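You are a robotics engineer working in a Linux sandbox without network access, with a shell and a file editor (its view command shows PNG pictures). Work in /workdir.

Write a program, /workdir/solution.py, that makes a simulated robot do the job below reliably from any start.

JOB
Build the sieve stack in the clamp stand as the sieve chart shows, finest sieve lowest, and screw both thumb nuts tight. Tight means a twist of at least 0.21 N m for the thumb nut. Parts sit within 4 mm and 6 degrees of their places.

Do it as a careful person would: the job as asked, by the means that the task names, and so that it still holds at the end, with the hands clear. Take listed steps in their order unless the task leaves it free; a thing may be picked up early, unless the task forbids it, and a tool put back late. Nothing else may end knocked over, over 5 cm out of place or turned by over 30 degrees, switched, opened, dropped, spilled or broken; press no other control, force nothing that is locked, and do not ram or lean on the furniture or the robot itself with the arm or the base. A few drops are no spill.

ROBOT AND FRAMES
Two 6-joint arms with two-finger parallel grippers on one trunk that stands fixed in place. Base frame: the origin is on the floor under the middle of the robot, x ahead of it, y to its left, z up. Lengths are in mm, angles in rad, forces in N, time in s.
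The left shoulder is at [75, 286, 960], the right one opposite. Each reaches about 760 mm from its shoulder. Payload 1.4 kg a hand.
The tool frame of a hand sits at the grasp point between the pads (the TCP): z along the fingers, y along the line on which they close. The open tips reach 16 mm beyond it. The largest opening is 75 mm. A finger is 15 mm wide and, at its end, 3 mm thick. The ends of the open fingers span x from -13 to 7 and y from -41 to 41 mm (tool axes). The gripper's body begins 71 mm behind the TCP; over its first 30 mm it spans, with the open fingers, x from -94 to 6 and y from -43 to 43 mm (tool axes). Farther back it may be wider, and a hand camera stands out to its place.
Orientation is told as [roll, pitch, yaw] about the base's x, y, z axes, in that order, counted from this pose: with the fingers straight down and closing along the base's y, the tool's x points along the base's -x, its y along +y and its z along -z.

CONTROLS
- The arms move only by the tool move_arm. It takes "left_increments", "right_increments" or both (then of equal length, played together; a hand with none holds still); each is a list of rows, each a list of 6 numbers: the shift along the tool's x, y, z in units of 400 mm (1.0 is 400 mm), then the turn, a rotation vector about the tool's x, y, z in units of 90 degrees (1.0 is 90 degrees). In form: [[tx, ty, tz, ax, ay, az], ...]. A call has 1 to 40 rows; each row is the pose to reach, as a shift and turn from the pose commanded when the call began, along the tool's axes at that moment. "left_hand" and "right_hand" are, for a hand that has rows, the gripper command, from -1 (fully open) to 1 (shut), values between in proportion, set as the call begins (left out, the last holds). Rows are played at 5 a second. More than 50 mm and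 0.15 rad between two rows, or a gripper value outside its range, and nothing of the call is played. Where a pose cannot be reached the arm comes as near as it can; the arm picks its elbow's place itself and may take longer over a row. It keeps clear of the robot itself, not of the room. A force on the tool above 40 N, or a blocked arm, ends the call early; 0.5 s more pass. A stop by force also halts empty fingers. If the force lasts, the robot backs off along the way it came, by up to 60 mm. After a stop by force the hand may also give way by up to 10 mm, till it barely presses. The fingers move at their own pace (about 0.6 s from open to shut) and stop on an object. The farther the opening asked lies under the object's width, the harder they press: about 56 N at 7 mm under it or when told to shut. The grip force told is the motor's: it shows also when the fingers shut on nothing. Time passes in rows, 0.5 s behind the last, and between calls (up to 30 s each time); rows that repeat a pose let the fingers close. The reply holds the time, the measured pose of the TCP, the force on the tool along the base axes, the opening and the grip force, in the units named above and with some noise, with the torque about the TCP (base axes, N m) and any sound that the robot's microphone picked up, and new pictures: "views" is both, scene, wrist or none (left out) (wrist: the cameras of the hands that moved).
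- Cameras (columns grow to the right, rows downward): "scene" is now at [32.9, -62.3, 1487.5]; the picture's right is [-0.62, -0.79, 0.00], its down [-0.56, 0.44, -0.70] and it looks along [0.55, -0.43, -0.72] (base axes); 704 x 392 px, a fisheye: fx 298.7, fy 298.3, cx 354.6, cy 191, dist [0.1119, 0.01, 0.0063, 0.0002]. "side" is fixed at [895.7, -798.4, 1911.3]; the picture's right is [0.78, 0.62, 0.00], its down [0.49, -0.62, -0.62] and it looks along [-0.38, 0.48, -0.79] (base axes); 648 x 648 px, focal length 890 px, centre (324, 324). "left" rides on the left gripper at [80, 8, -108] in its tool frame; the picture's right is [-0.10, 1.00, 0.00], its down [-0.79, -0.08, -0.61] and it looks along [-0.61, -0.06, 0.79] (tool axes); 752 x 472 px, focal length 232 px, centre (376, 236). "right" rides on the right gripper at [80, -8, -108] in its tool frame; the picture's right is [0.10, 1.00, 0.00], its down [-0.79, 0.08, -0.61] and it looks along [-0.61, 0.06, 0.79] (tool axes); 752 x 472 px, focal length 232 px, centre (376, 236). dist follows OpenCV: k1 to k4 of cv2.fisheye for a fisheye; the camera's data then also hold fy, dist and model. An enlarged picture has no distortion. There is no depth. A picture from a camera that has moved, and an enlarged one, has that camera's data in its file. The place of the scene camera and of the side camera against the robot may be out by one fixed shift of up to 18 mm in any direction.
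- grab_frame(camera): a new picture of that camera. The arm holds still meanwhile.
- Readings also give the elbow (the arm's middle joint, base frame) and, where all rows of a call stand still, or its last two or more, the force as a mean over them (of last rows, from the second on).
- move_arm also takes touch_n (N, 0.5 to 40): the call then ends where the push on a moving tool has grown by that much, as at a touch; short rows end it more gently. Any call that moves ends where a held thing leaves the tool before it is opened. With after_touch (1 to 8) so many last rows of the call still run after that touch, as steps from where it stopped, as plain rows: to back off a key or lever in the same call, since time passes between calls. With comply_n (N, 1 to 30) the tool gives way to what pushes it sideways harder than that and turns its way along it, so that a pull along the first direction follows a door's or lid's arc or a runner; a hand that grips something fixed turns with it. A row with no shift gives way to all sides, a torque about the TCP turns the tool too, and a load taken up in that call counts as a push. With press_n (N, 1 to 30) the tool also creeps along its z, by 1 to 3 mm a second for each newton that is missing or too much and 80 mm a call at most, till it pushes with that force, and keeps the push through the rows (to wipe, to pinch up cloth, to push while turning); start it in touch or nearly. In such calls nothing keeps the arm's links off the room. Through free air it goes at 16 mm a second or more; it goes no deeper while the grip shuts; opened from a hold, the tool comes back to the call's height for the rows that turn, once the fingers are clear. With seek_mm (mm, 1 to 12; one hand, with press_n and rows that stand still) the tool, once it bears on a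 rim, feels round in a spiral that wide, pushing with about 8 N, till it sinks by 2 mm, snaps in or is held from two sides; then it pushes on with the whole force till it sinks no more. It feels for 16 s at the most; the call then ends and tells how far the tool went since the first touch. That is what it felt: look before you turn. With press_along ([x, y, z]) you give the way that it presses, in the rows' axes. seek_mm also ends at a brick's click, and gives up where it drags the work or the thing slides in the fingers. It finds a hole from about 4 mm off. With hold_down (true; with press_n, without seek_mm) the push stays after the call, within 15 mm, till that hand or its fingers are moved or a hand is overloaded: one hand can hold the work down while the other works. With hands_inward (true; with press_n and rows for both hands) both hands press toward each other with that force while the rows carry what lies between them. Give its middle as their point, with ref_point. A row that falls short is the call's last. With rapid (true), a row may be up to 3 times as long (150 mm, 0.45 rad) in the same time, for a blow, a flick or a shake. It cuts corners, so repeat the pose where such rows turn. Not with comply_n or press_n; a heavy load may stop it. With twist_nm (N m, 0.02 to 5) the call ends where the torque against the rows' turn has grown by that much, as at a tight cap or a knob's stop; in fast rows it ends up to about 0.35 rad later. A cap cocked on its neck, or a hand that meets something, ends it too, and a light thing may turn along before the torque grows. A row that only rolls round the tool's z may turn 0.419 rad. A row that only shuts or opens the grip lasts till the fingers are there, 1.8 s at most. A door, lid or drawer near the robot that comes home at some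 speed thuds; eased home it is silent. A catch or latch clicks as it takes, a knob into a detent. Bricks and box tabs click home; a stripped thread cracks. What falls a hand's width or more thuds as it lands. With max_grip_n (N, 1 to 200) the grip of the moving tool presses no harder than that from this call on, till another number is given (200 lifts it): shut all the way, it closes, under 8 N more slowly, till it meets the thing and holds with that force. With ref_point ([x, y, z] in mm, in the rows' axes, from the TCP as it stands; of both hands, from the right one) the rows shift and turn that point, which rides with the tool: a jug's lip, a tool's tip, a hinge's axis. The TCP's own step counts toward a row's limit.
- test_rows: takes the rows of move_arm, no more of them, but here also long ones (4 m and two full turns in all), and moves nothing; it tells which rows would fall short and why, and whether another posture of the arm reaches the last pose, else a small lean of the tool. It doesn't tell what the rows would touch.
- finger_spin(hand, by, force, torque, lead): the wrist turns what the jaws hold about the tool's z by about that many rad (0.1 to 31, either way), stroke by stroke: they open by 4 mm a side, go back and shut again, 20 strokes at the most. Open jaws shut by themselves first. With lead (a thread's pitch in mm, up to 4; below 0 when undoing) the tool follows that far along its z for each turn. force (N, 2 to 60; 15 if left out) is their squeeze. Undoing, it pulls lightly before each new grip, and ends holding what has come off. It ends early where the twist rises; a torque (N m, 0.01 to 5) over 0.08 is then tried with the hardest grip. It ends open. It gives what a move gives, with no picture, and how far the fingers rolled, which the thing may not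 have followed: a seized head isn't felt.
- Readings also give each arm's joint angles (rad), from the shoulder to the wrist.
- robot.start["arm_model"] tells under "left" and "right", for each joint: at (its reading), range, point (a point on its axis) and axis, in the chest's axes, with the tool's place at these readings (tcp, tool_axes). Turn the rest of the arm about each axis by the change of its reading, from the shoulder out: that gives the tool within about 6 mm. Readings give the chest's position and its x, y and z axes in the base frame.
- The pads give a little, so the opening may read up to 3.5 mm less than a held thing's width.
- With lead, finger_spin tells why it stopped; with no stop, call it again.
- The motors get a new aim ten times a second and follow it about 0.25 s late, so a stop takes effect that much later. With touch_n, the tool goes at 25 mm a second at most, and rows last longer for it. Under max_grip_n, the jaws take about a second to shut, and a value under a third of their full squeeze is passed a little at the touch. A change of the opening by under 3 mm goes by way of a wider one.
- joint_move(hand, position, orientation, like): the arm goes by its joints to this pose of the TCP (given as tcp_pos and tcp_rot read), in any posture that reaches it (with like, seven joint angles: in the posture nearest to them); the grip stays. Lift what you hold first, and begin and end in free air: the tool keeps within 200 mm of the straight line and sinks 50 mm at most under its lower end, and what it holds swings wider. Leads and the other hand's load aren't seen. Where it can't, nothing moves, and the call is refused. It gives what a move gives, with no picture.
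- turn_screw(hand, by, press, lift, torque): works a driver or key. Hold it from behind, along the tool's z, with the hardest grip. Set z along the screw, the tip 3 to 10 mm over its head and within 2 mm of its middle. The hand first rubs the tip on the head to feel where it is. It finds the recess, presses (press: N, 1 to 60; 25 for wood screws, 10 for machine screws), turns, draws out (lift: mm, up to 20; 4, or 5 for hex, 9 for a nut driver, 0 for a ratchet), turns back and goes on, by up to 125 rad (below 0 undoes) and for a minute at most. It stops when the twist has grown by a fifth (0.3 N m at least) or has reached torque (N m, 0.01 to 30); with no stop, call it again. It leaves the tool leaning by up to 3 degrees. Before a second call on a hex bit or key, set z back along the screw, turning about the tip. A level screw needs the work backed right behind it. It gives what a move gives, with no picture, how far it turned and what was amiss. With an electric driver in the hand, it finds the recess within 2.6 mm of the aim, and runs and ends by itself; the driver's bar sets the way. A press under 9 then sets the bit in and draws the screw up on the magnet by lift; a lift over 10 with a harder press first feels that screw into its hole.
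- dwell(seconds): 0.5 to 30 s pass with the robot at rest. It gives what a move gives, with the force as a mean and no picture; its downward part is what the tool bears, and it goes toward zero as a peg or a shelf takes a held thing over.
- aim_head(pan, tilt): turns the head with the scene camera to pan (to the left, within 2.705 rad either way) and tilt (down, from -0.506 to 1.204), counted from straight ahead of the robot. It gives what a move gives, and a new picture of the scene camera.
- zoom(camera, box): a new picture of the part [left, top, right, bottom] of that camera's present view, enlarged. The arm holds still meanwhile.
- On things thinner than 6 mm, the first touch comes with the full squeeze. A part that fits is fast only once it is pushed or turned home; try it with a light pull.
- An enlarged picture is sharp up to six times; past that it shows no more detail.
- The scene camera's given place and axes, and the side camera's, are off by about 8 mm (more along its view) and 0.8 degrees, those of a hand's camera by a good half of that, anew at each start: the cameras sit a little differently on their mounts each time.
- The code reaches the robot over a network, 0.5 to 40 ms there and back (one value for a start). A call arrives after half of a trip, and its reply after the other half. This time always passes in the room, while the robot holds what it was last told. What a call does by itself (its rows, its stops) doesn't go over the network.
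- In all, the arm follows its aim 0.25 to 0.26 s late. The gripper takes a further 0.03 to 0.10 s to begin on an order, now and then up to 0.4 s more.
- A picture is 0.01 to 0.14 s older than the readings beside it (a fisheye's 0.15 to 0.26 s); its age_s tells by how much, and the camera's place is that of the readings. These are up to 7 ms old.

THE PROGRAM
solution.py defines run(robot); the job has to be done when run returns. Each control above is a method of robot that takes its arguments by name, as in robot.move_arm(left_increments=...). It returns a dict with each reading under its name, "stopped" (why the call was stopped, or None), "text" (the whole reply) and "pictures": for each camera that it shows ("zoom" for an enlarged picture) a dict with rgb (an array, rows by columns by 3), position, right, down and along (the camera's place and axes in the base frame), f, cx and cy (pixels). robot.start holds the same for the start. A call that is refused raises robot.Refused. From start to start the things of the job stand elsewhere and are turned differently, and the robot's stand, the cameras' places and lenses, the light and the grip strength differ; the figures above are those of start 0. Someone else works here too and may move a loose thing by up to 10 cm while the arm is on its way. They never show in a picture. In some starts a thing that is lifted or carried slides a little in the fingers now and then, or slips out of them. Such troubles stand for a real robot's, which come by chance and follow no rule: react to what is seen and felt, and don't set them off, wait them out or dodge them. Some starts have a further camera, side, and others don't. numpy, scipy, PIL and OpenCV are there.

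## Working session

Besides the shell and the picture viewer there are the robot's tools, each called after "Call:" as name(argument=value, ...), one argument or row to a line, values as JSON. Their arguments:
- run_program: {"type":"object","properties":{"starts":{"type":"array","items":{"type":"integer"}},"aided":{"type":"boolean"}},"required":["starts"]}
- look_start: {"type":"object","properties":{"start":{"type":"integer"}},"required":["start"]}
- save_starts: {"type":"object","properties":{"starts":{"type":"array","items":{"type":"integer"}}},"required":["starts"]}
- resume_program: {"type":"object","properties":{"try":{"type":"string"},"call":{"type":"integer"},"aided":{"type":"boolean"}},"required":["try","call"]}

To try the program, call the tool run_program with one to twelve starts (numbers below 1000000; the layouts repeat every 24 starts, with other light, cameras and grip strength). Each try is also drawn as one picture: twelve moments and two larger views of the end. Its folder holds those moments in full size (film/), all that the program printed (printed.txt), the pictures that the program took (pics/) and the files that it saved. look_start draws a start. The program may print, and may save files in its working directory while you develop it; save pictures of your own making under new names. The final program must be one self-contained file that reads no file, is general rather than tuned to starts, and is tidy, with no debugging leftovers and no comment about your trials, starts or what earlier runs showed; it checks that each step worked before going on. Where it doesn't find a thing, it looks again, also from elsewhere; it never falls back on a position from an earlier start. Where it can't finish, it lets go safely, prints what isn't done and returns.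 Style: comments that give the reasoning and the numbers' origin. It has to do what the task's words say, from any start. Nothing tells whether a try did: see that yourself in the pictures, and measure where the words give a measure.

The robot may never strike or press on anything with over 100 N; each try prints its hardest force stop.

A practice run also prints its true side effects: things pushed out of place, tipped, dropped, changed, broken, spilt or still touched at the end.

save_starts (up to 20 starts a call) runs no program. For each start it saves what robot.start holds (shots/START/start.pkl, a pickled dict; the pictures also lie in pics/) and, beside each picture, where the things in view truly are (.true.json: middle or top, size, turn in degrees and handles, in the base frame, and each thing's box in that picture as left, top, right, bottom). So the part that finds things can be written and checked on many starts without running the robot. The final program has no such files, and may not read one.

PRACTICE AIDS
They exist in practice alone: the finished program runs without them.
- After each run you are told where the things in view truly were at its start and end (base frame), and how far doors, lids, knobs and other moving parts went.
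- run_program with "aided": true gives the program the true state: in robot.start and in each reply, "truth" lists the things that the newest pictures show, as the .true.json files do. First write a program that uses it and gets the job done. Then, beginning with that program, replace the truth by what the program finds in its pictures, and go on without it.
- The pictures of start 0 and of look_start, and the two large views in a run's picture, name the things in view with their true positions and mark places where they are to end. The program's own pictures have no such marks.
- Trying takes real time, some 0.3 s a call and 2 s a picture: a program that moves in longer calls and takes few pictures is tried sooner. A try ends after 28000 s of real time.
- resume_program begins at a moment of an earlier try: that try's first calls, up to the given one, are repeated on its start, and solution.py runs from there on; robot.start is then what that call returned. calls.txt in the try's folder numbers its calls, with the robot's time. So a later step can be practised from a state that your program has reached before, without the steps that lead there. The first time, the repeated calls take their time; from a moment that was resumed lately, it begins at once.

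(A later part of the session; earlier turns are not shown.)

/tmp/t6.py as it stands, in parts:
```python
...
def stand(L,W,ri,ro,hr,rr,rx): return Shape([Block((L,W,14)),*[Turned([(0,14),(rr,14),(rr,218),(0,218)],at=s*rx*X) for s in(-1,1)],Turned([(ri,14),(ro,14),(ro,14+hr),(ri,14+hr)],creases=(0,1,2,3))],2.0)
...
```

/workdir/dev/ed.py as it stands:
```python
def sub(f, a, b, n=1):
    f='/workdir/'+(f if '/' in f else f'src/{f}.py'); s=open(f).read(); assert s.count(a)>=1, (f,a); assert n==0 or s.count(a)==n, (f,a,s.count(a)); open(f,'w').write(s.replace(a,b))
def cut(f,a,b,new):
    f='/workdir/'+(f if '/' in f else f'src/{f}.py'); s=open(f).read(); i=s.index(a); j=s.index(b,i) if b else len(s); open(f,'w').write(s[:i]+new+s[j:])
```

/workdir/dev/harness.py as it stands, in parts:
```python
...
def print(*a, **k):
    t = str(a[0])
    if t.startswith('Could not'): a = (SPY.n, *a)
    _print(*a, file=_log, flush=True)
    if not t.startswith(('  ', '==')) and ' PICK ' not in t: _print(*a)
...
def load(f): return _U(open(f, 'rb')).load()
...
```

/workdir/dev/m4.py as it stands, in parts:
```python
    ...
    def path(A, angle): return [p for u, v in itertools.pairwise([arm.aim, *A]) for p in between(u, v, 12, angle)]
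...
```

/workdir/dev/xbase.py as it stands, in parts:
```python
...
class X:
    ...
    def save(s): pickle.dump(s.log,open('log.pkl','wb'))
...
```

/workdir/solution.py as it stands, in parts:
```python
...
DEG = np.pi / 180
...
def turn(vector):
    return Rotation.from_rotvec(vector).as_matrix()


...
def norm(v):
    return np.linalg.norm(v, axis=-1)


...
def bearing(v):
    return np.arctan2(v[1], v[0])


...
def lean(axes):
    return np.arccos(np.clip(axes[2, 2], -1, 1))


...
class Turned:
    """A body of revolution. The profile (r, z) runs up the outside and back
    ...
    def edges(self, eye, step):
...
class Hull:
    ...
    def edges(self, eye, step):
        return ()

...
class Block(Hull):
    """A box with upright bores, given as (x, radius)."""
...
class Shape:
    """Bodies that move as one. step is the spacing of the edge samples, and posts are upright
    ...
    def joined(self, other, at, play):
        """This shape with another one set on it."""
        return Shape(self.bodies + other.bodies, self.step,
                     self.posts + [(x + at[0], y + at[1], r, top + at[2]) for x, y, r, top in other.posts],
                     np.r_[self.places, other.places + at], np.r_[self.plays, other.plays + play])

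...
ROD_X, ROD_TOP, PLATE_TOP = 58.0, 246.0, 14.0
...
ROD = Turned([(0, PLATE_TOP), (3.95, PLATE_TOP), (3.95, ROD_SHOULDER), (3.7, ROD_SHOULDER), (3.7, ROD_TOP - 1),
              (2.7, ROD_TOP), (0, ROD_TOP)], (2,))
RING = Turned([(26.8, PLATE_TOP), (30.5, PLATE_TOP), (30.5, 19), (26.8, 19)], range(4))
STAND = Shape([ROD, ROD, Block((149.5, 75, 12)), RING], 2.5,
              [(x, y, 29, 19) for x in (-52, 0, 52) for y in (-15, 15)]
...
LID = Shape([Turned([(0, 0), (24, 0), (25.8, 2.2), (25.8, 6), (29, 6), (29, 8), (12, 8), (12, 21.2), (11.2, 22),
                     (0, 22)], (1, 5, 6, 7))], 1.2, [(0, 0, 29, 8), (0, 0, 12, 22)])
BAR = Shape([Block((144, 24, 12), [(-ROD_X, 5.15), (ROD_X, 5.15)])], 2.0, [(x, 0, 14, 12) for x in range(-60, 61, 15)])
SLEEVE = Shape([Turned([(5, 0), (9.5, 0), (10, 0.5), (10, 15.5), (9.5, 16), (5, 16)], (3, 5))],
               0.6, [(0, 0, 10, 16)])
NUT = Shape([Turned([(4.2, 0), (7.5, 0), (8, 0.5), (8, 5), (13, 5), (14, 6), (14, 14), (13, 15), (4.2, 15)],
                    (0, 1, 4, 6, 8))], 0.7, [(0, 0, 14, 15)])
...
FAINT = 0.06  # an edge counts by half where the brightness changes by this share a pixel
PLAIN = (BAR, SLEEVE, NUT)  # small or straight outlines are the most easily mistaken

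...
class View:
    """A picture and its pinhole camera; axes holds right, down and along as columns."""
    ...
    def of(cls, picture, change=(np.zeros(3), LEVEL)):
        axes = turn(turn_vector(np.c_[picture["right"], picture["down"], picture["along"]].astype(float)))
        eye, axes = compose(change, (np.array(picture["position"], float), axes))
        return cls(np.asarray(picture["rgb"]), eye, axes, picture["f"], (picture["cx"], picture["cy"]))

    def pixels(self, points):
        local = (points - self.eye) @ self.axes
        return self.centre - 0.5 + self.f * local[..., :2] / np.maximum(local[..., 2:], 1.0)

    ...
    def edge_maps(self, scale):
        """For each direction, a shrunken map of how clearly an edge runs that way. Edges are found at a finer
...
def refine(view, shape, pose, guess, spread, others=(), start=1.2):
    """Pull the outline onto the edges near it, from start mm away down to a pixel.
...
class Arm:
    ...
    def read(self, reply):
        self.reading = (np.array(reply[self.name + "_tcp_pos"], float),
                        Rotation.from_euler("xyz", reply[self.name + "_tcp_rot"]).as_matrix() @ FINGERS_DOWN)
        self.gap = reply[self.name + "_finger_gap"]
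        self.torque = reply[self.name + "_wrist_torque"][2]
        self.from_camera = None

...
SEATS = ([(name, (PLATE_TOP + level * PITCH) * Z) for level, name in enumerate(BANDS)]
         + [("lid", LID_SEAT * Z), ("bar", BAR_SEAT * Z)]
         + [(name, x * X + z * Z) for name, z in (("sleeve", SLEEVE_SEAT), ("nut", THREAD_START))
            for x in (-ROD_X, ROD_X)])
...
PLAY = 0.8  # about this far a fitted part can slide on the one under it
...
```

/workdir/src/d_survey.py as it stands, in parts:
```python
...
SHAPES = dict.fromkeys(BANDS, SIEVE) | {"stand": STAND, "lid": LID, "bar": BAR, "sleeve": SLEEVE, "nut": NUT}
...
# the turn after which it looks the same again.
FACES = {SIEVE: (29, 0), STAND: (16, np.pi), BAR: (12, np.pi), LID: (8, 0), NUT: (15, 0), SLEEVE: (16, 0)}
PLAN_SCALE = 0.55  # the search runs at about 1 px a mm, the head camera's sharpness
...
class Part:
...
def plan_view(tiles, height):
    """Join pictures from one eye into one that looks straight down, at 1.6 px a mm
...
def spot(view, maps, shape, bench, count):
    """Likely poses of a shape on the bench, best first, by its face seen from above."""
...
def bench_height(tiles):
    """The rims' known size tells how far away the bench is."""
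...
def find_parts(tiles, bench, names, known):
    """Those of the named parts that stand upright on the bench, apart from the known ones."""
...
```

View /tmp/s.png

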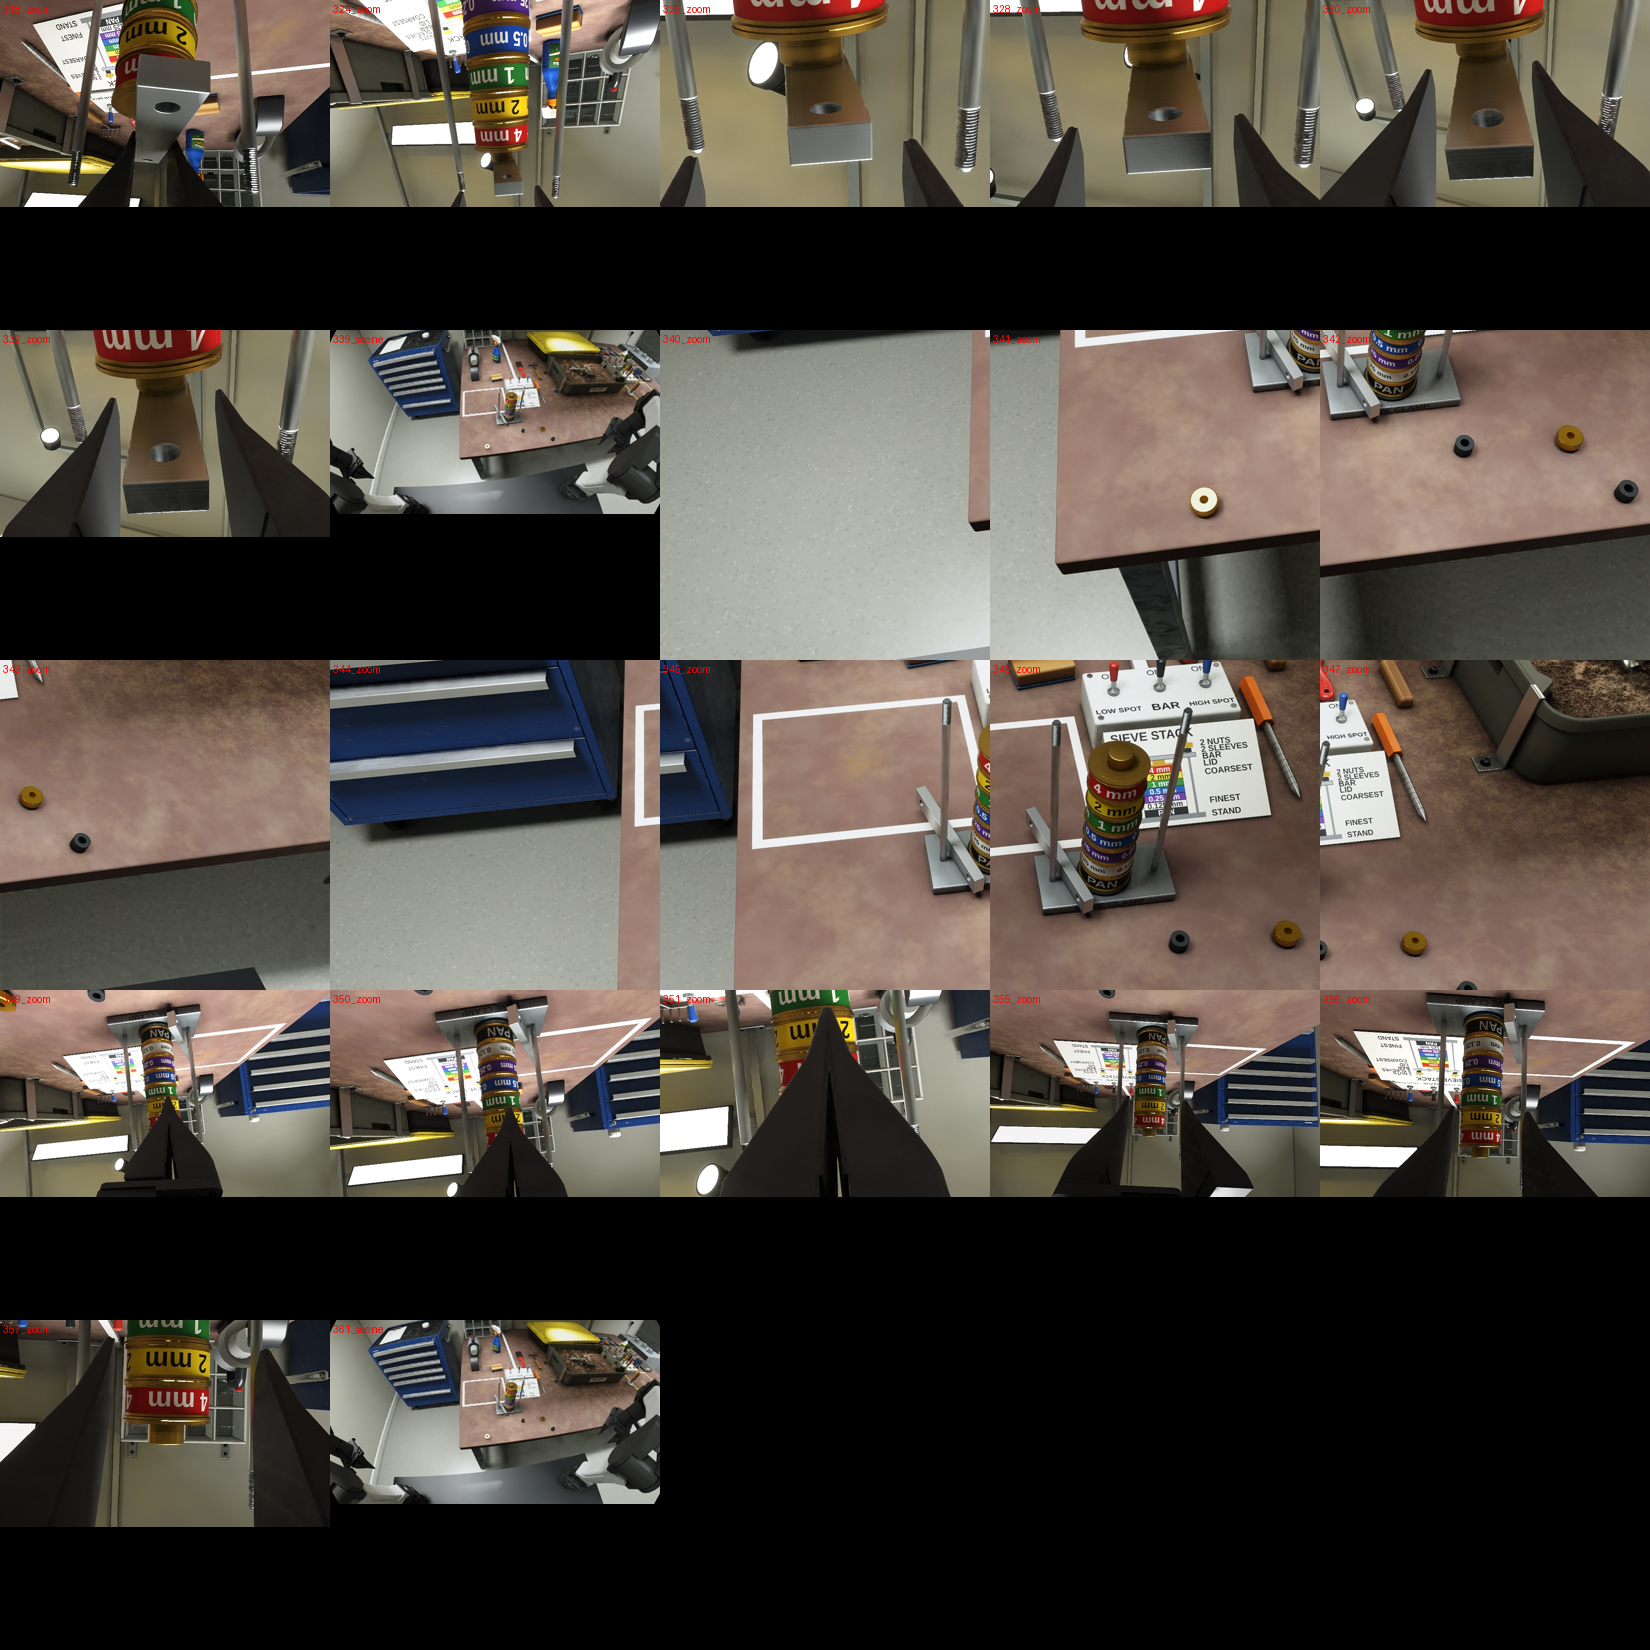

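```bash
cd /workdir && cat > /tmp/sh2.py <<'E'
import sys,glob,os
from PIL import Image,ImageDraw
rows=[]
for run,k in (('051_start253',2),('051_start258',2),('051_start259',3)):
    fs=sorted(glob.glob(f'runs/{run}/pics/*.png'),key=lambda f:int(os.path.basename(f).split('_')[0]))
    i=[j for j,f in enumerate(fs) if 'scene' in f][k]
    rows+= [fs[i-6:i],[fs[i+j] for j in (2,3,4,6,7,8)]]
S=Image.new('RGB',(6*280,3*(176+280)))
y=0
for r,row in enumerate(rows):
    for c,f in enumerate(row):
        im=Image.open(f).convert('RGB'); im.thumbnail((280,280)); ImageDraw.Draw(im).text((3,3),f[14:17]+' '+os.path.basename(f)[:-4],fill=(255,0,0))
        S.paste(im,(c*280,y))
    y+=280 if r%2 else 176
S.save('/tmp/s.png')
E
python3 /tmp/sh2.py; sed -n 290,302p runs/051_start254/calls.txt | tr '\n' '|'; echo; n=$(grep -n aim_head runs/051_start258/calls.txt | sed -n 2p | cut -d: -f1); sed -n $((n-14)),${n}p runs/051_start258/calls.txt | tr '\n' '|'
```

```text
290 439.9 s move_arm|291 440.0 s zoom|292 442.1 s move_arm|293 442.1 s zoom|294 443.1 s move_arm|295 443.2 s zoom|296 446.3 s move_arm|297 447.5 s move_arm|298 450.1 s move_arm|299 451.6 s dwell|300 457.8 s move_arm|301 458.7 s move_arm|302 459.7 s aim_head|
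138 223.2 s move_arm|139 225.5 s move_arm|140 225.5 s zoom|141 228.7 s move_arm|142 234.5 s move_arm|143 239.2 s move_arm|144 239.2 s zoom|145 241.9 s move_arm|146 241.9 s zoom|147 244.0 s move_arm|148 245.3 s move_arm|149 250.3 s move_arm|150 251.2 s move_arm|151 252.1 s move_arm|152 253.1 s aim_head|
```

View /tmp/s.png

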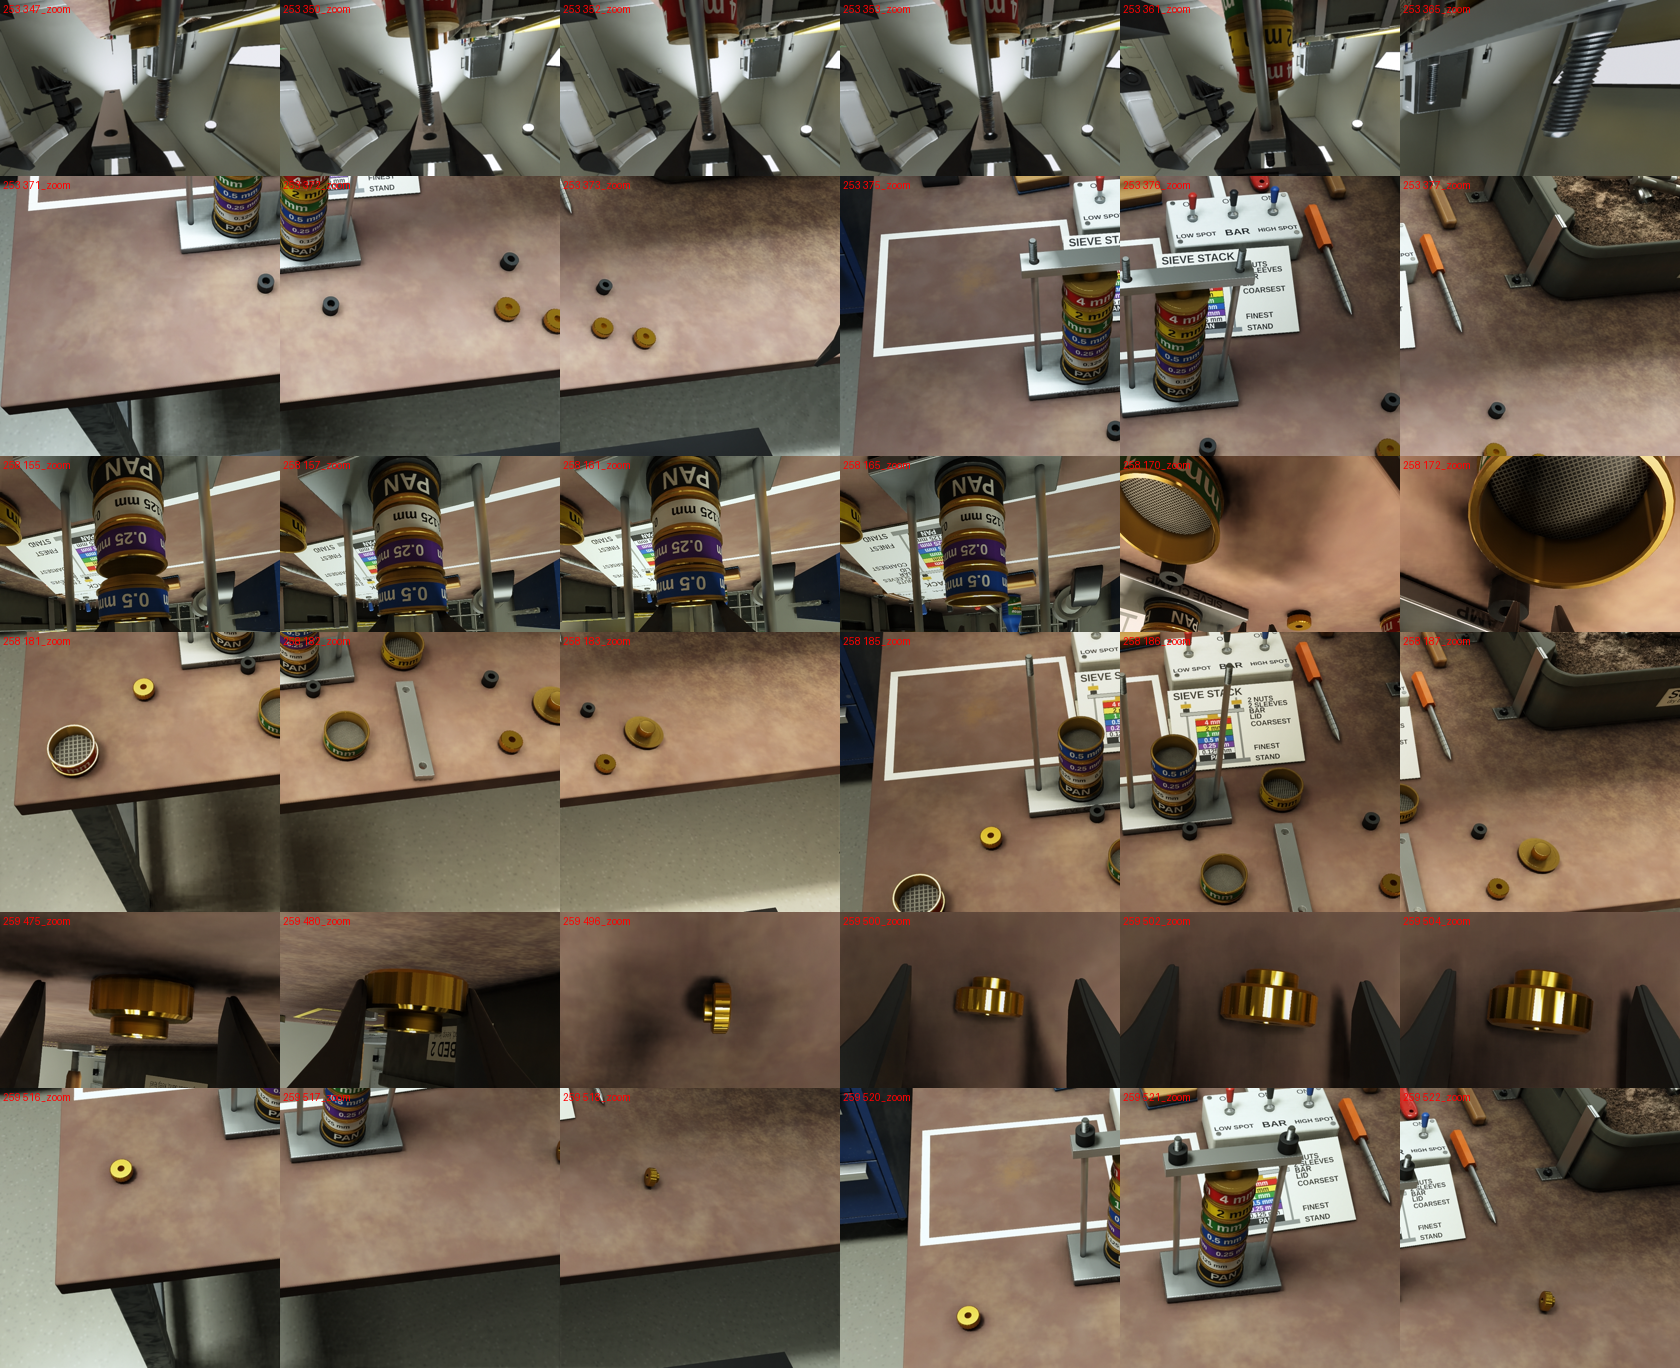

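```bash
cd /workdir && cat > /tmp/sh3.py <<'E'
import sys,glob,os,json
from PIL import Image,ImageDraw
S=Image.new('RGB',(4*376,3*236))
for k,s in enumerate(range(252,264)):
    fs=sorted(glob.glob(f'runs/051_start{s}/pics/*zoom.png'),key=lambda f:int(os.path.basename(f).split('_')[0]))
    J=[json.load(open(f[:-4]+'.json')) for f in fs]
    i=[j for j,c in enumerate(J) if c['along'][2]>0.35][0]
    im=Image.open(fs[i+4]).convert('RGB').rotate(180); im.thumbnail((376,376)); ImageDraw.Draw(im).text((3,3),f'{s} '+os.path.basename(fs[i+4]),fill=(255,0,0))
    S.paste(im,((k%4)*376,(k//4)*236))
S.save('/tmp/s.png')
E
python3 /tmp/sh3.py; cat dev/b.sh; cat dev/m10.py; sed -n 80,140p dev/harness.py
```

```text
#!/bin/bash
# dev/b.sh MAIN [RUN CALL]: builds a development solution.py
cd /workdir; { cat src/*.py dev/harness.py; if [ -n "$2" ]; then echo "RESUME = ('$2', $3)"; else echo "RESUME = None"; fi; cat dev/$1.py; } > solution.py; python3 -m py_compile solution.py
TRIES = 4
def main(job):
    job = load('/workdir/runs/045_start188/state0264.pkl'); SPY.n = 305; job.assemble()
    for arm in job.arms: arm.read(SPY.start); arm.aim = arm.reading
    job.working = job.arms[0]; job.survey(); rng = np.random.default_rng(int(abs(job.stand.pose[0][1]) * 1000))
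    for name, ang in (('sleeve', 90), ('nut', 130)):
      try:
        part = [p for p in job.loose if p.name == name][0]; e = job.end_at(part)
        arm, (ease, place, yaw) = max(((a, turning_place(a, 50, job.spots, job.posts(part))) for a in job.arms if a.side * part.pose[0][1] > -60), key=lambda x: x[1][0])
        c = plan_carry([arm], part.shape, e, e, job.bench, np.arange(40, 51, 2) * DEG); job.pick(c, part)
        job.travel(arm, (place + 70 * Z, hand_axes(yaw, -37 * DEG)))
        for a in range(int(ang), 40, -10):
            g = (place + (28 + max(0, a - 85) * 1.8) * Z, hand_axes(yaw, c.tilt - a * DEG))
            if arm.reach([g]) > 3 and arm.clearances([g], 50, job.posts(), 0)[0] > 8: break
        arm.move(g); arm.held = None; arm.set_opening(arm.openings[0]); arm.move((place + 110 * Z, hand_axes(yaw, -20 * DEG))); print(SPY.n, 'DROPPED', name, a, place)
        job.to_fit.sort(key=lambda s: s[0] != name); first = [1]
        def step():
            if first: first.pop(); raise Trouble('dropped')
            if name in job.missing(): raise Trouble('not seen')
            for p in [p for p in job.loose if p.name == name]: job.stand_up(p)
        print(name, attempt(job, 'stand up', step), SPY.n); job.empty = []
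      except Exception as e: print('skip', name, repr(e)[:80]); clear_hands(job)
    clear_hands(job)
    print(f'  {SPY.n} miss', miss, f'lean {lean(p[1])/DEG:.1f} gap {arm.gap}', extra)
wrap_method(Job, 'sight_fit', after=_fit_after)
wrap_method(Job, 'pick', before=lambda j, c, p: print(f'{SPY.n} t={SPY.t:.0f} PICK {p.name}', p.pose[0], f'{c.arm.name} tilt {c.tilt/DEG:.0f} yaw {c.pick_yaw/DEG:.0f}/{c.place_yaw/DEG:.0f} ease {c.ease:.0f}'),
            after=lambda j, r, c, p: print(f'  held gap {c.arm.gap} hold', c.arm.hold[0], 'offset', c.arm.offset, 'skew', turn_vector(c.arm.skew) / DEG))
wrap_method(Job, 'survey', after=lambda j, r, *a, **k: print(f'  {SPY.n}', "survey", len(j.loose), 'of', len(j.to_fit), 'bench', round(j.bench, 1), j.stand.pose[0]))
wrap_method(Arm, 'lower', after=lambda a, r, goal, *x, **k: print(f'  {SPY.n} lowered', a.pose[0] - goal[0], 'cmd', a.aim[0] - a.reading[0]))
MOVES = []
wrap_method(Arm, 'play', after=lambda a, r, aims, *x, **k: MOVES.append((SPY.n, a.name, a.aim, a.reading, a.gap, SPY.last[a.name + '_force'], SPY.last[a.name + '_wrist_torque'], (len(aims), SPY.last[a.name + '_grasp_force']))))
def checkpoint(job):
    dump(job, f'state{SPY.n:04d}.pkl'); print(f'== checkpoint {SPY.n} t {SPY.t:.0f} wall {time.time() - T0:.0f}')
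def tru(p):
    t = tr(['nut'], p); s = tr(['clamp stand'], p)
    return f"nut {t and (t['centre'], t['yaw'])} st {s and (s['centre'][:2], s['yaw'], s.get('tilt'))}".replace('.0', '')
wrap_method(Swing, 'swing_back', after=lambda s, h: print(f'  {SPY.n} h {h:.2f}', s.lack(s.yaws[1]), tru(s.place()[0])))
wrap_method(Swing, 'rehearse', after=lambda s, h: print(f'  {SPY.n} rehearsed', s.arm.name, s.yaws[1:] / DEG, [round(s.friction, 2)]))
wrap_method(Swing, 'firm_stroke', before=lambda s, pin: setattr(s, 'm0', len(MOVES)), after=lambda s, r, pin: print(f'  {SPY.n} firm', pin, r, ' '.join(f'{100 * (m[6][2] - np.mean(s.friction)):.0f}' for m in MOVES[s.m0:]), 'Fz', MOVES[-3][5][2]))
def run(robot):
    global SPY
    SPY = Spy(robot, RESUME[1] if RESUME else 0)
    try:
        main(load(f'/workdir/runs/{RESUME[0]}/state{RESUME[1]:04d}.pkl') if RESUME else None)
    except Exception: print(traceback.format_exc()[-900:])
    dump(FITS, 'fits.pkl'); dump(MOVES, 'moves.pkl'); print('calls', SPY.n, 't', SPY.t, 'wall', round(time.time() - T0), {k: (len(v), round(sum(v))) for k, v in SPY.cost.items()})
def _tp(part):
    nm = part.name.split()[-1]; t = tr(['test sieve' if nm == 'sieve' else nm], part.pose[0]); return t and (t['centre'], t.get('tilt'))
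wrap_method(Job, 'sight_rest', after=lambda j, r, p: print(f'  {SPY.n} REST {p.name}', p.pose[0], f'lean {lean(p.pose[1])/DEG:.0f} az {bearing(p.pose[1][:, 2])/DEG:.0f}', _tp(p)))
wrap_method(Job, 'look_for_fallen', after=lambda j, r, name, looks: print(f'  {SPY.n} FALLEN?', [(p.pose[0], round(lean(p.pose[1])/DEG), round(p.support, 2)) for p in j.loose if p.name == name]))
_plan_turn = plan_turn
def plan_turn(arms, part, *a):
    r = arm, hand, place, axes = _plan_turn(arms, part, *a)
    print(f'  {SPY.n} TURN', arm.name, 'z', hand[1][:, 2] * 10, 'slope', round(np.arcsin(hand[1][2, 1]) / DEG), 'to', place, 'z', axes[:, 2] * 10, 'lean', round(lean(axes @ hand[1].T @ part.pose[1]) / DEG)); return r
QUIET = []; _ff = find_fallen
def find_fallen(tiles, bench, shape, known, others=()):
    QUIET.append(1); t0 = time.time()
    try: fit = _ff(tiles, bench, shape, known, others)
    finally: QUIET.clear()
    print(f'  {SPY.n} ff {len(tiles)} s{fit.support:.2f}', fit.pose and (fit.pose[0], round(lean(fit.pose[1]) / DEG)), f'{time.time()-t0:.1f}s')
    if len(tiles) == 1: Image.fromarray((_draw(tiles[0], shape, fit.pose, others) if fit.pose else tiles[0].rgb)[::-1, ::-1]).save(f'f{SPY.n:04d}.jpg', quality=80)
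    return fit
```

View /tmp/s.png

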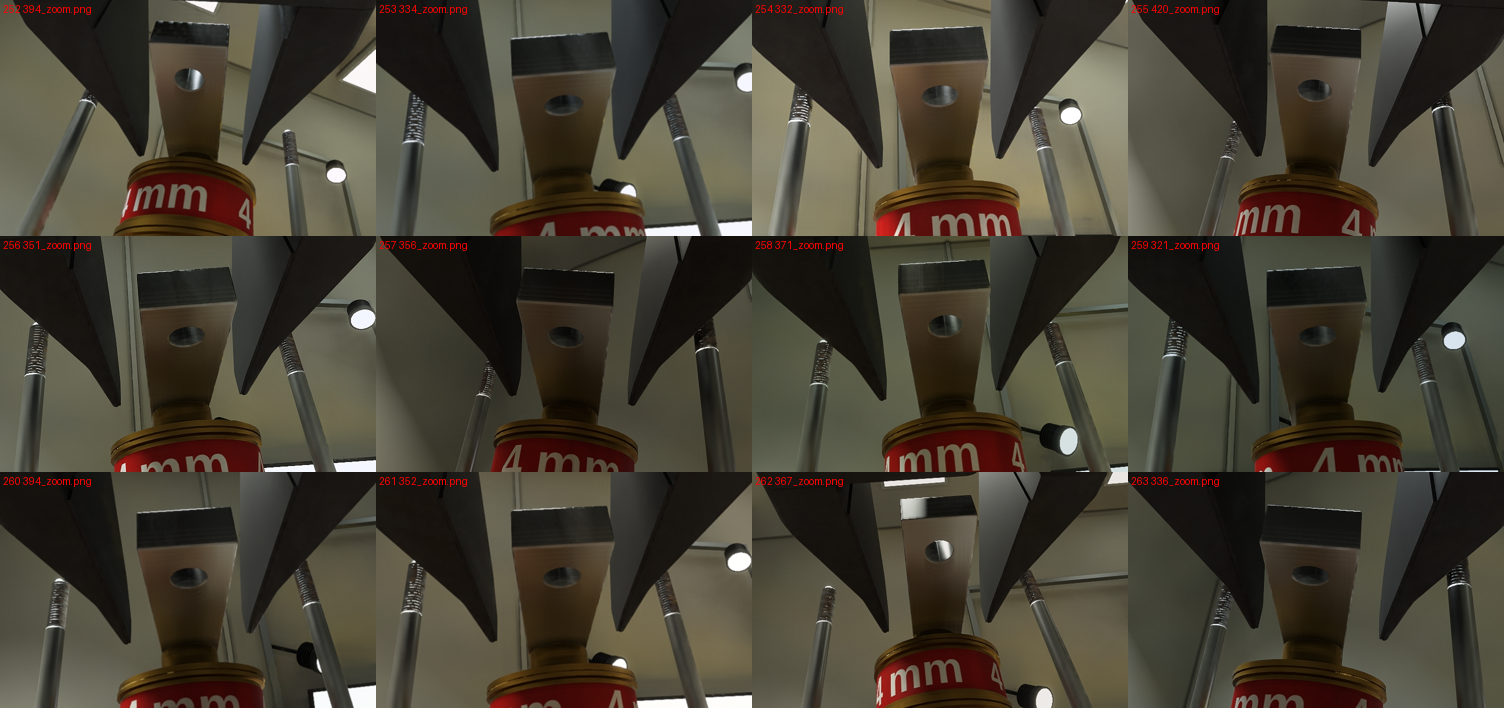

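```bash
cd /workdir && export OMP_NUM_THREADS=1 OPENBLAS_NUM_THREADS=1; python3 - <<'E'
import sys; sys.path.insert(0,'dev')
from ed import *
sub('b_shapes','''SLEEVE = Shape([Turned([(5, 0)''','''EDGEWISE = Shape([Block((144, 12, 24))], 2.0, [(x, 0, 8, 24) for x in range(-66, 67, 11)])  # the bar on its narrow side
BARS = BAR, EDGEWISE
SLEEVE = Shape([Turned([(5, 0)''')
sub('c_vision','PLAIN = (BAR, SLEEVE, NUT)','PLAIN = (*BARS, SLEEVE, NUT)')
sub('d_survey','''BAR: (12, np.pi), LID: (8, 0), NUT: (15, 0), SLEEVE: (16, 0)}''','''BAR: (12, np.pi), EDGEWISE: (24, np.pi),
         LID: (8, 0), NUT: (15, 0), SLEEVE: (16, 0)}''')
open('src/d_survey.py','a').write('''def bedded(pose, stand, eye):
    """The true pose of a bar that seems to lie at this one on the bench. With its middle over the
    stand's plate it lies on that, and with only an end over it, it leans on the plate's edge."""
    along = np.arange(-72, 73, 4)
    line = (pose[0] + np.outer(along, pose[1][:, 0]) - stand[0]) @ stand[1]
    over = along[(np.abs(line[:, :2]) < PLATE.half[:2]).all(1)]
    if not len(over):
        return pose
    edge = min(over, key=abs)
    slope = np.sign(edge) * PLATE_TOP / (72 + abs(edge))
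    sight = eye - pose[0]
    return pose[0] + (PLATE_TOP - slope * edge) * sight / sight[2], pose[1] @ turn(-Y * slope)


def find_fallen_bar(tiles, bench, stand):
    """The best find of a bar that may lie on either side, and wholly or partly on the stand's plate."""
    view = plan_view(tiles, bench)
    maps = view.edge_maps(PLAN_SCALE)
    others, finds = [(stand.shape, stand.pose)], []
    for shape in BARS:
        for _, seen in spot(view, maps, shape, bench, 25):
            pose = bedded(seen, stand.pose, view.eye)
            fit = refine(view, shape, pose, pose, (3, 3, 0.1, 0, 0, 0.03), others)
            shown, whole = (len(shape.edges(fit.pose, view.eye, hiding)[0]) for hiding in (others, ()))
            finds.append(Part("bar", shape, fit.pose, fit.support * np.sqrt(shown / whole)))
    return finds


''')
sub('b_shapes','''STAND = Shape([ROD, ROD, Block((149.5, 75, 12)), RING], 2.5,''','''PLATE = Block((149.5, 75, 12))
STAND = Shape([ROD, ROD, PLATE, RING], 2.5,''')
E
cat src/*.py > /tmp/new/solution.py
cat > /tmp/fb.py <<'E'
import sys,json,glob,os,time,pickle,numpy as np
sys.path.insert(0,'/tmp/new')
from PIL import Image
from solution import *
def tiles(run,k):
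    fs=sorted(glob.glob(f'runs/{run}/pics/*.png'),key=lambda f:int(os.path.basename(f).split('_')[0]))
    i=[j for j,f in enumerate(fs) if 'scene' in f][k]; T=[]
    for f in fs[i+1:i+9]:
        p=json.load(open(f[:-4]+'.json')); p['rgb']=np.array(Image.open(f).convert('RGB')); T.append(View.of(p))
    return T
if __name__=='__main__':
  for run,k in (('051_start254',2),('050_start249',2),('050_start249',3),('050_start251',2),('051_start253',2)):
    t0=time.time(); bench=bench_height(tiles(run,1)); T=tiles(run,k)
    st=find_parts(T,bench,['stand'],[])[0]
    for n,at in SEATS[:8]: st.shape=st.shape.joined(SHAPES[n],at,PLAY)
    print(run,k,round(bench),st.pose[0].round(),[(p.pose[0].round(),round(p.support,2)) for p in find_parts(T,bench,['bar'],[st])])
    t1=time.time(); F=sorted(find_fallen_bar(T,bench,st),key=lambda p:-p.support); shown=[]
    for p in F:
        if all(norm(p.pose[0]-q.pose[0])>12 or p.shape is not q.shape for q in shown) and len(shown)<5:
            shown.append(p); print('   ','flat' if p.shape is BAR else 'edge',p.pose[0].round(),round(bearing(p.pose[1][:,0])/DEG),round(lean(p.pose[1])/DEG),round(p.support,2))
    print('  ',round(t1-t0),round(time.time()-t1))
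E
timeout 200 python3 /tmp/fb.py
```

```text
051_start254 2 799 [ 515. -143.  799.] [(array([710., 287., 799.]), np.float64(0.49))]
    edge [666. 176. 799.] 16 0 0.62
    edge [631. 121. 799.] 1 0 0.52
    edge [619. 121. 799.] 1 0 0.52
    flat [710. 287. 799.] 91 0 0.49
    edge [292. -68. 799.] 91 0 0.45
   5 4
050_start249 2 771 [ 584. -101.  771.] [(array([ 451., -202.,  771.]), np.float64(0.72))]
    flat [ 451. -202.  771.] 71 0 0.72
    edge [625.  32. 771.] 90 0 0.62
    edge [625.  -3. 771.] 90 0 0.61
    edge [625.  94. 771.] 90 0 0.53
    edge [625. -33. 771.] 90 0 0.53
   5 4
050_start249 3 771 [ 583. -101.  771.] []
    edge [625.  32. 771.] 90 0 0.62
    edge [625.  -3. 771.] 90 0 0.61
    edge [625.  94. 771.] 90 0 0.53
    flat [299.  83. 771.] 24 0 0.53
    edge [692. 159. 771.] 0 0 0.51
   5 4
050_start251 2 772 [525. -42. 772.] [(array([ 376., -149.,  772.]), np.float64(0.7))]
    flat [ 376. -149.  772.] 94 0 0.7
    edge [563.  96. 772.] 91 0 0.62
    edge [564.  52. 772.] 91 0 0.58
    edge [644. 219. 772.] 1 0 0.55
    edge [562. 131. 772.] 91 0 0.52
   5 4
051_start253 2 799 [481. -87. 799.] [(array([709., 325., 799.]), np.float64(0.46))]
    edge [525.  46. 799.] 90 0 0.62
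    edge [602. 176. 799.] 1 0 0.54
    edge [689. 219. 799.] 19 0 0.53
    edge [525. 109. 799.] 90 0 0.52
    edge [670. 213. 799.] 19 0 0.49
   5 4
```

```bash
cd /workdir && export OMP_NUM_THREADS=1 OPENBLAS_NUM_THREADS=1; python3 - <<'E'
import sys; sys.path.insert(0,'dev')
from ed import *
cut('d_survey','def find_fallen_bar',None,'''def find_fallen_bar(tiles, first_tiles, bench, stand):
    """Finds of a bar that may lie on either side, and wholly or partly on the stand's plate. Any
    stripe on the bench looks much like it, so the edges that the first pictures had are left out."""
    view = plan_view(tiles, bench)
    old = [cv2.dilate(edges, np.ones((3, 3))) for edges in plan_view(first_tiles, bench).edge_maps(PLAN_SCALE)]
    maps = np.maximum(view.edge_maps(PLAN_SCALE) - old, 0)
    others, finds = [(stand.shape, stand.pose)], []
    for shape in BARS:
        for score, seen in spot(view, maps, shape, bench, 8):
            pose = bedded(seen, stand.pose, view.eye)
            fit = refine(view, shape, pose, pose, (3, 3, 0.1, 0, 0, 0.03), others)
            shown, whole = (len(shape.edges(fit.pose, view.eye, hiding)[0]) for hiding in (others, ()))
            finds.append(Part("bar", shape, fit.pose, fit.support * np.sqrt(shown / whole)))
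            finds[-1].dbg = score, fit.support, shown / whole
    return finds


''')
s=open('/tmp/fb.py').read()
s=s.replace("find_fallen_bar(T,bench,st)","find_fallen_bar(T,tiles(run,1),bench,st)").replace("round(p.support,2))\n    print('  '","round(p.support,2),np.round(p.dbg,2))\n    print('  '")
s+='''    if run.endswith('254'):
        v=plan_view(T,bench); im=v.rgb.astype(np.uint8).copy(); p=F[0]
        c=v.pixels(st.pose[0]).astype(int); k=3
        im=cv2.resize(im[c[1]-220:c[1]+110,c[0]-220:c[0]+150],None,fx=k,fy=k,interpolation=cv2.INTER_CUBIC)
        for u in v.pixels(p.pose[0]+p.shape.edges(p.pose,v.eye,[(st.shape,st.pose)])[0]@p.pose[1].T): cv2.circle(im,tuple(((u-c+220+.5)*k).astype(int).tolist()),1,(0,255,0),-1)
        Image.fromarray(im).save('/tmp/s.png')
'''
open('/tmp/fb.py','w').write(s)
E
cat src/*.py > /tmp/new/solution.py; timeout 200 python3 /tmp/fb.py
```

```text
051_start254 2 799 [ 515. -143.  799.] [(array([710., 287., 799.]), np.float64(0.49))]
    edge [535. -94. 813.] 19 0 0.73 [0.37 0.77 0.9 ]
    edge [523. -98. 813.] 19 0 0.58 [0.34 0.62 0.9 ]
    edge [ 545. -179.  812.] 160 11 0.47 [0.23 0.55 0.71]
    edge [ 563. -186.  809.] 160 8 0.42 [0.24 0.53 0.62]
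    edge [ 493. -108.  813.] 19 0 0.42 [0.27 0.44 0.9 ]
   6 4
050_start249 2 771 [ 584. -101.  771.] [(array([ 451., -202.,  771.]), np.float64(0.72))]
    flat [ 451. -202.  771.] 71 0 0.72 [0.22 0.72 1.  ]
    flat [ 457. -184.  771.] 71 0 0.47 [0.22 0.47 1.  ]
    edge [ 630. -133.  782.] 166 9 0.22 [0.24 0.57 0.15]
    edge [ 428. -191.  771.] 71 0 0.2 [0.24 0.2  1.  ]
    edge [652. -87. 780.] 174 7 0.18 [0.26 0.6  0.09]
   5 3
050_start249 3 771 [ 583. -101.  771.] []
    flat [667. -93. 779.] 172 6 0.31 [0.2  0.67 0.22]
    edge [659. -87. 780.] 173 7 0.31 [0.27 0.66 0.22]
    edge [640. -86. 781.] 174 8 0.24 [0.26 0.63 0.14]
    edge [ 630. -133.  782.] 166 8 0.23 [0.25 0.55 0.18]
    flat [649. -92. 780.] 174 7 0.23 [0.21 0.76 0.09]
   5 4
050_start251 2 772 [525. -42. 772.] [(array([ 376., -149.,  772.]), np.float64(0.7))]
    flat [ 376. -149.  772.] 94 0 0.7 [0.26 0.7  1.  ]
    flat [ 377. -171.  772.] 94 0 0.46 [0.22 0.46 1.  ]
    edge [585. -19. 782.] 2 8 0.4 [0.24 0.62 0.41]
    flat [ 378. -188.  772.] 94 0 0.39 [0.22 0.39 1.  ]
    flat [607. -25. 780.] 0 6 0.35 [0.21 0.54 0.43]
   5 4
051_start253 2 799 [481. -87. 799.] [(array([709., 325., 799.]), np.float64(0.46))]
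    edge [672. -91. 799.] 90 0 0.52 [0.27 0.6  0.73]
    edge [ 672. -116.  799.] 90 0 0.45 [0.27 0.5  0.8 ]
    flat [678. -91. 799.] 90 0 0.44 [0.2  0.54 0.68]
    edge [ 684. -117.  799.] 90 0 0.43 [0.27 0.46 0.89]
    edge [ 672. -131.  799.] 90 0 0.38 [0.27 0.45 0.7 ]
   5 4
```

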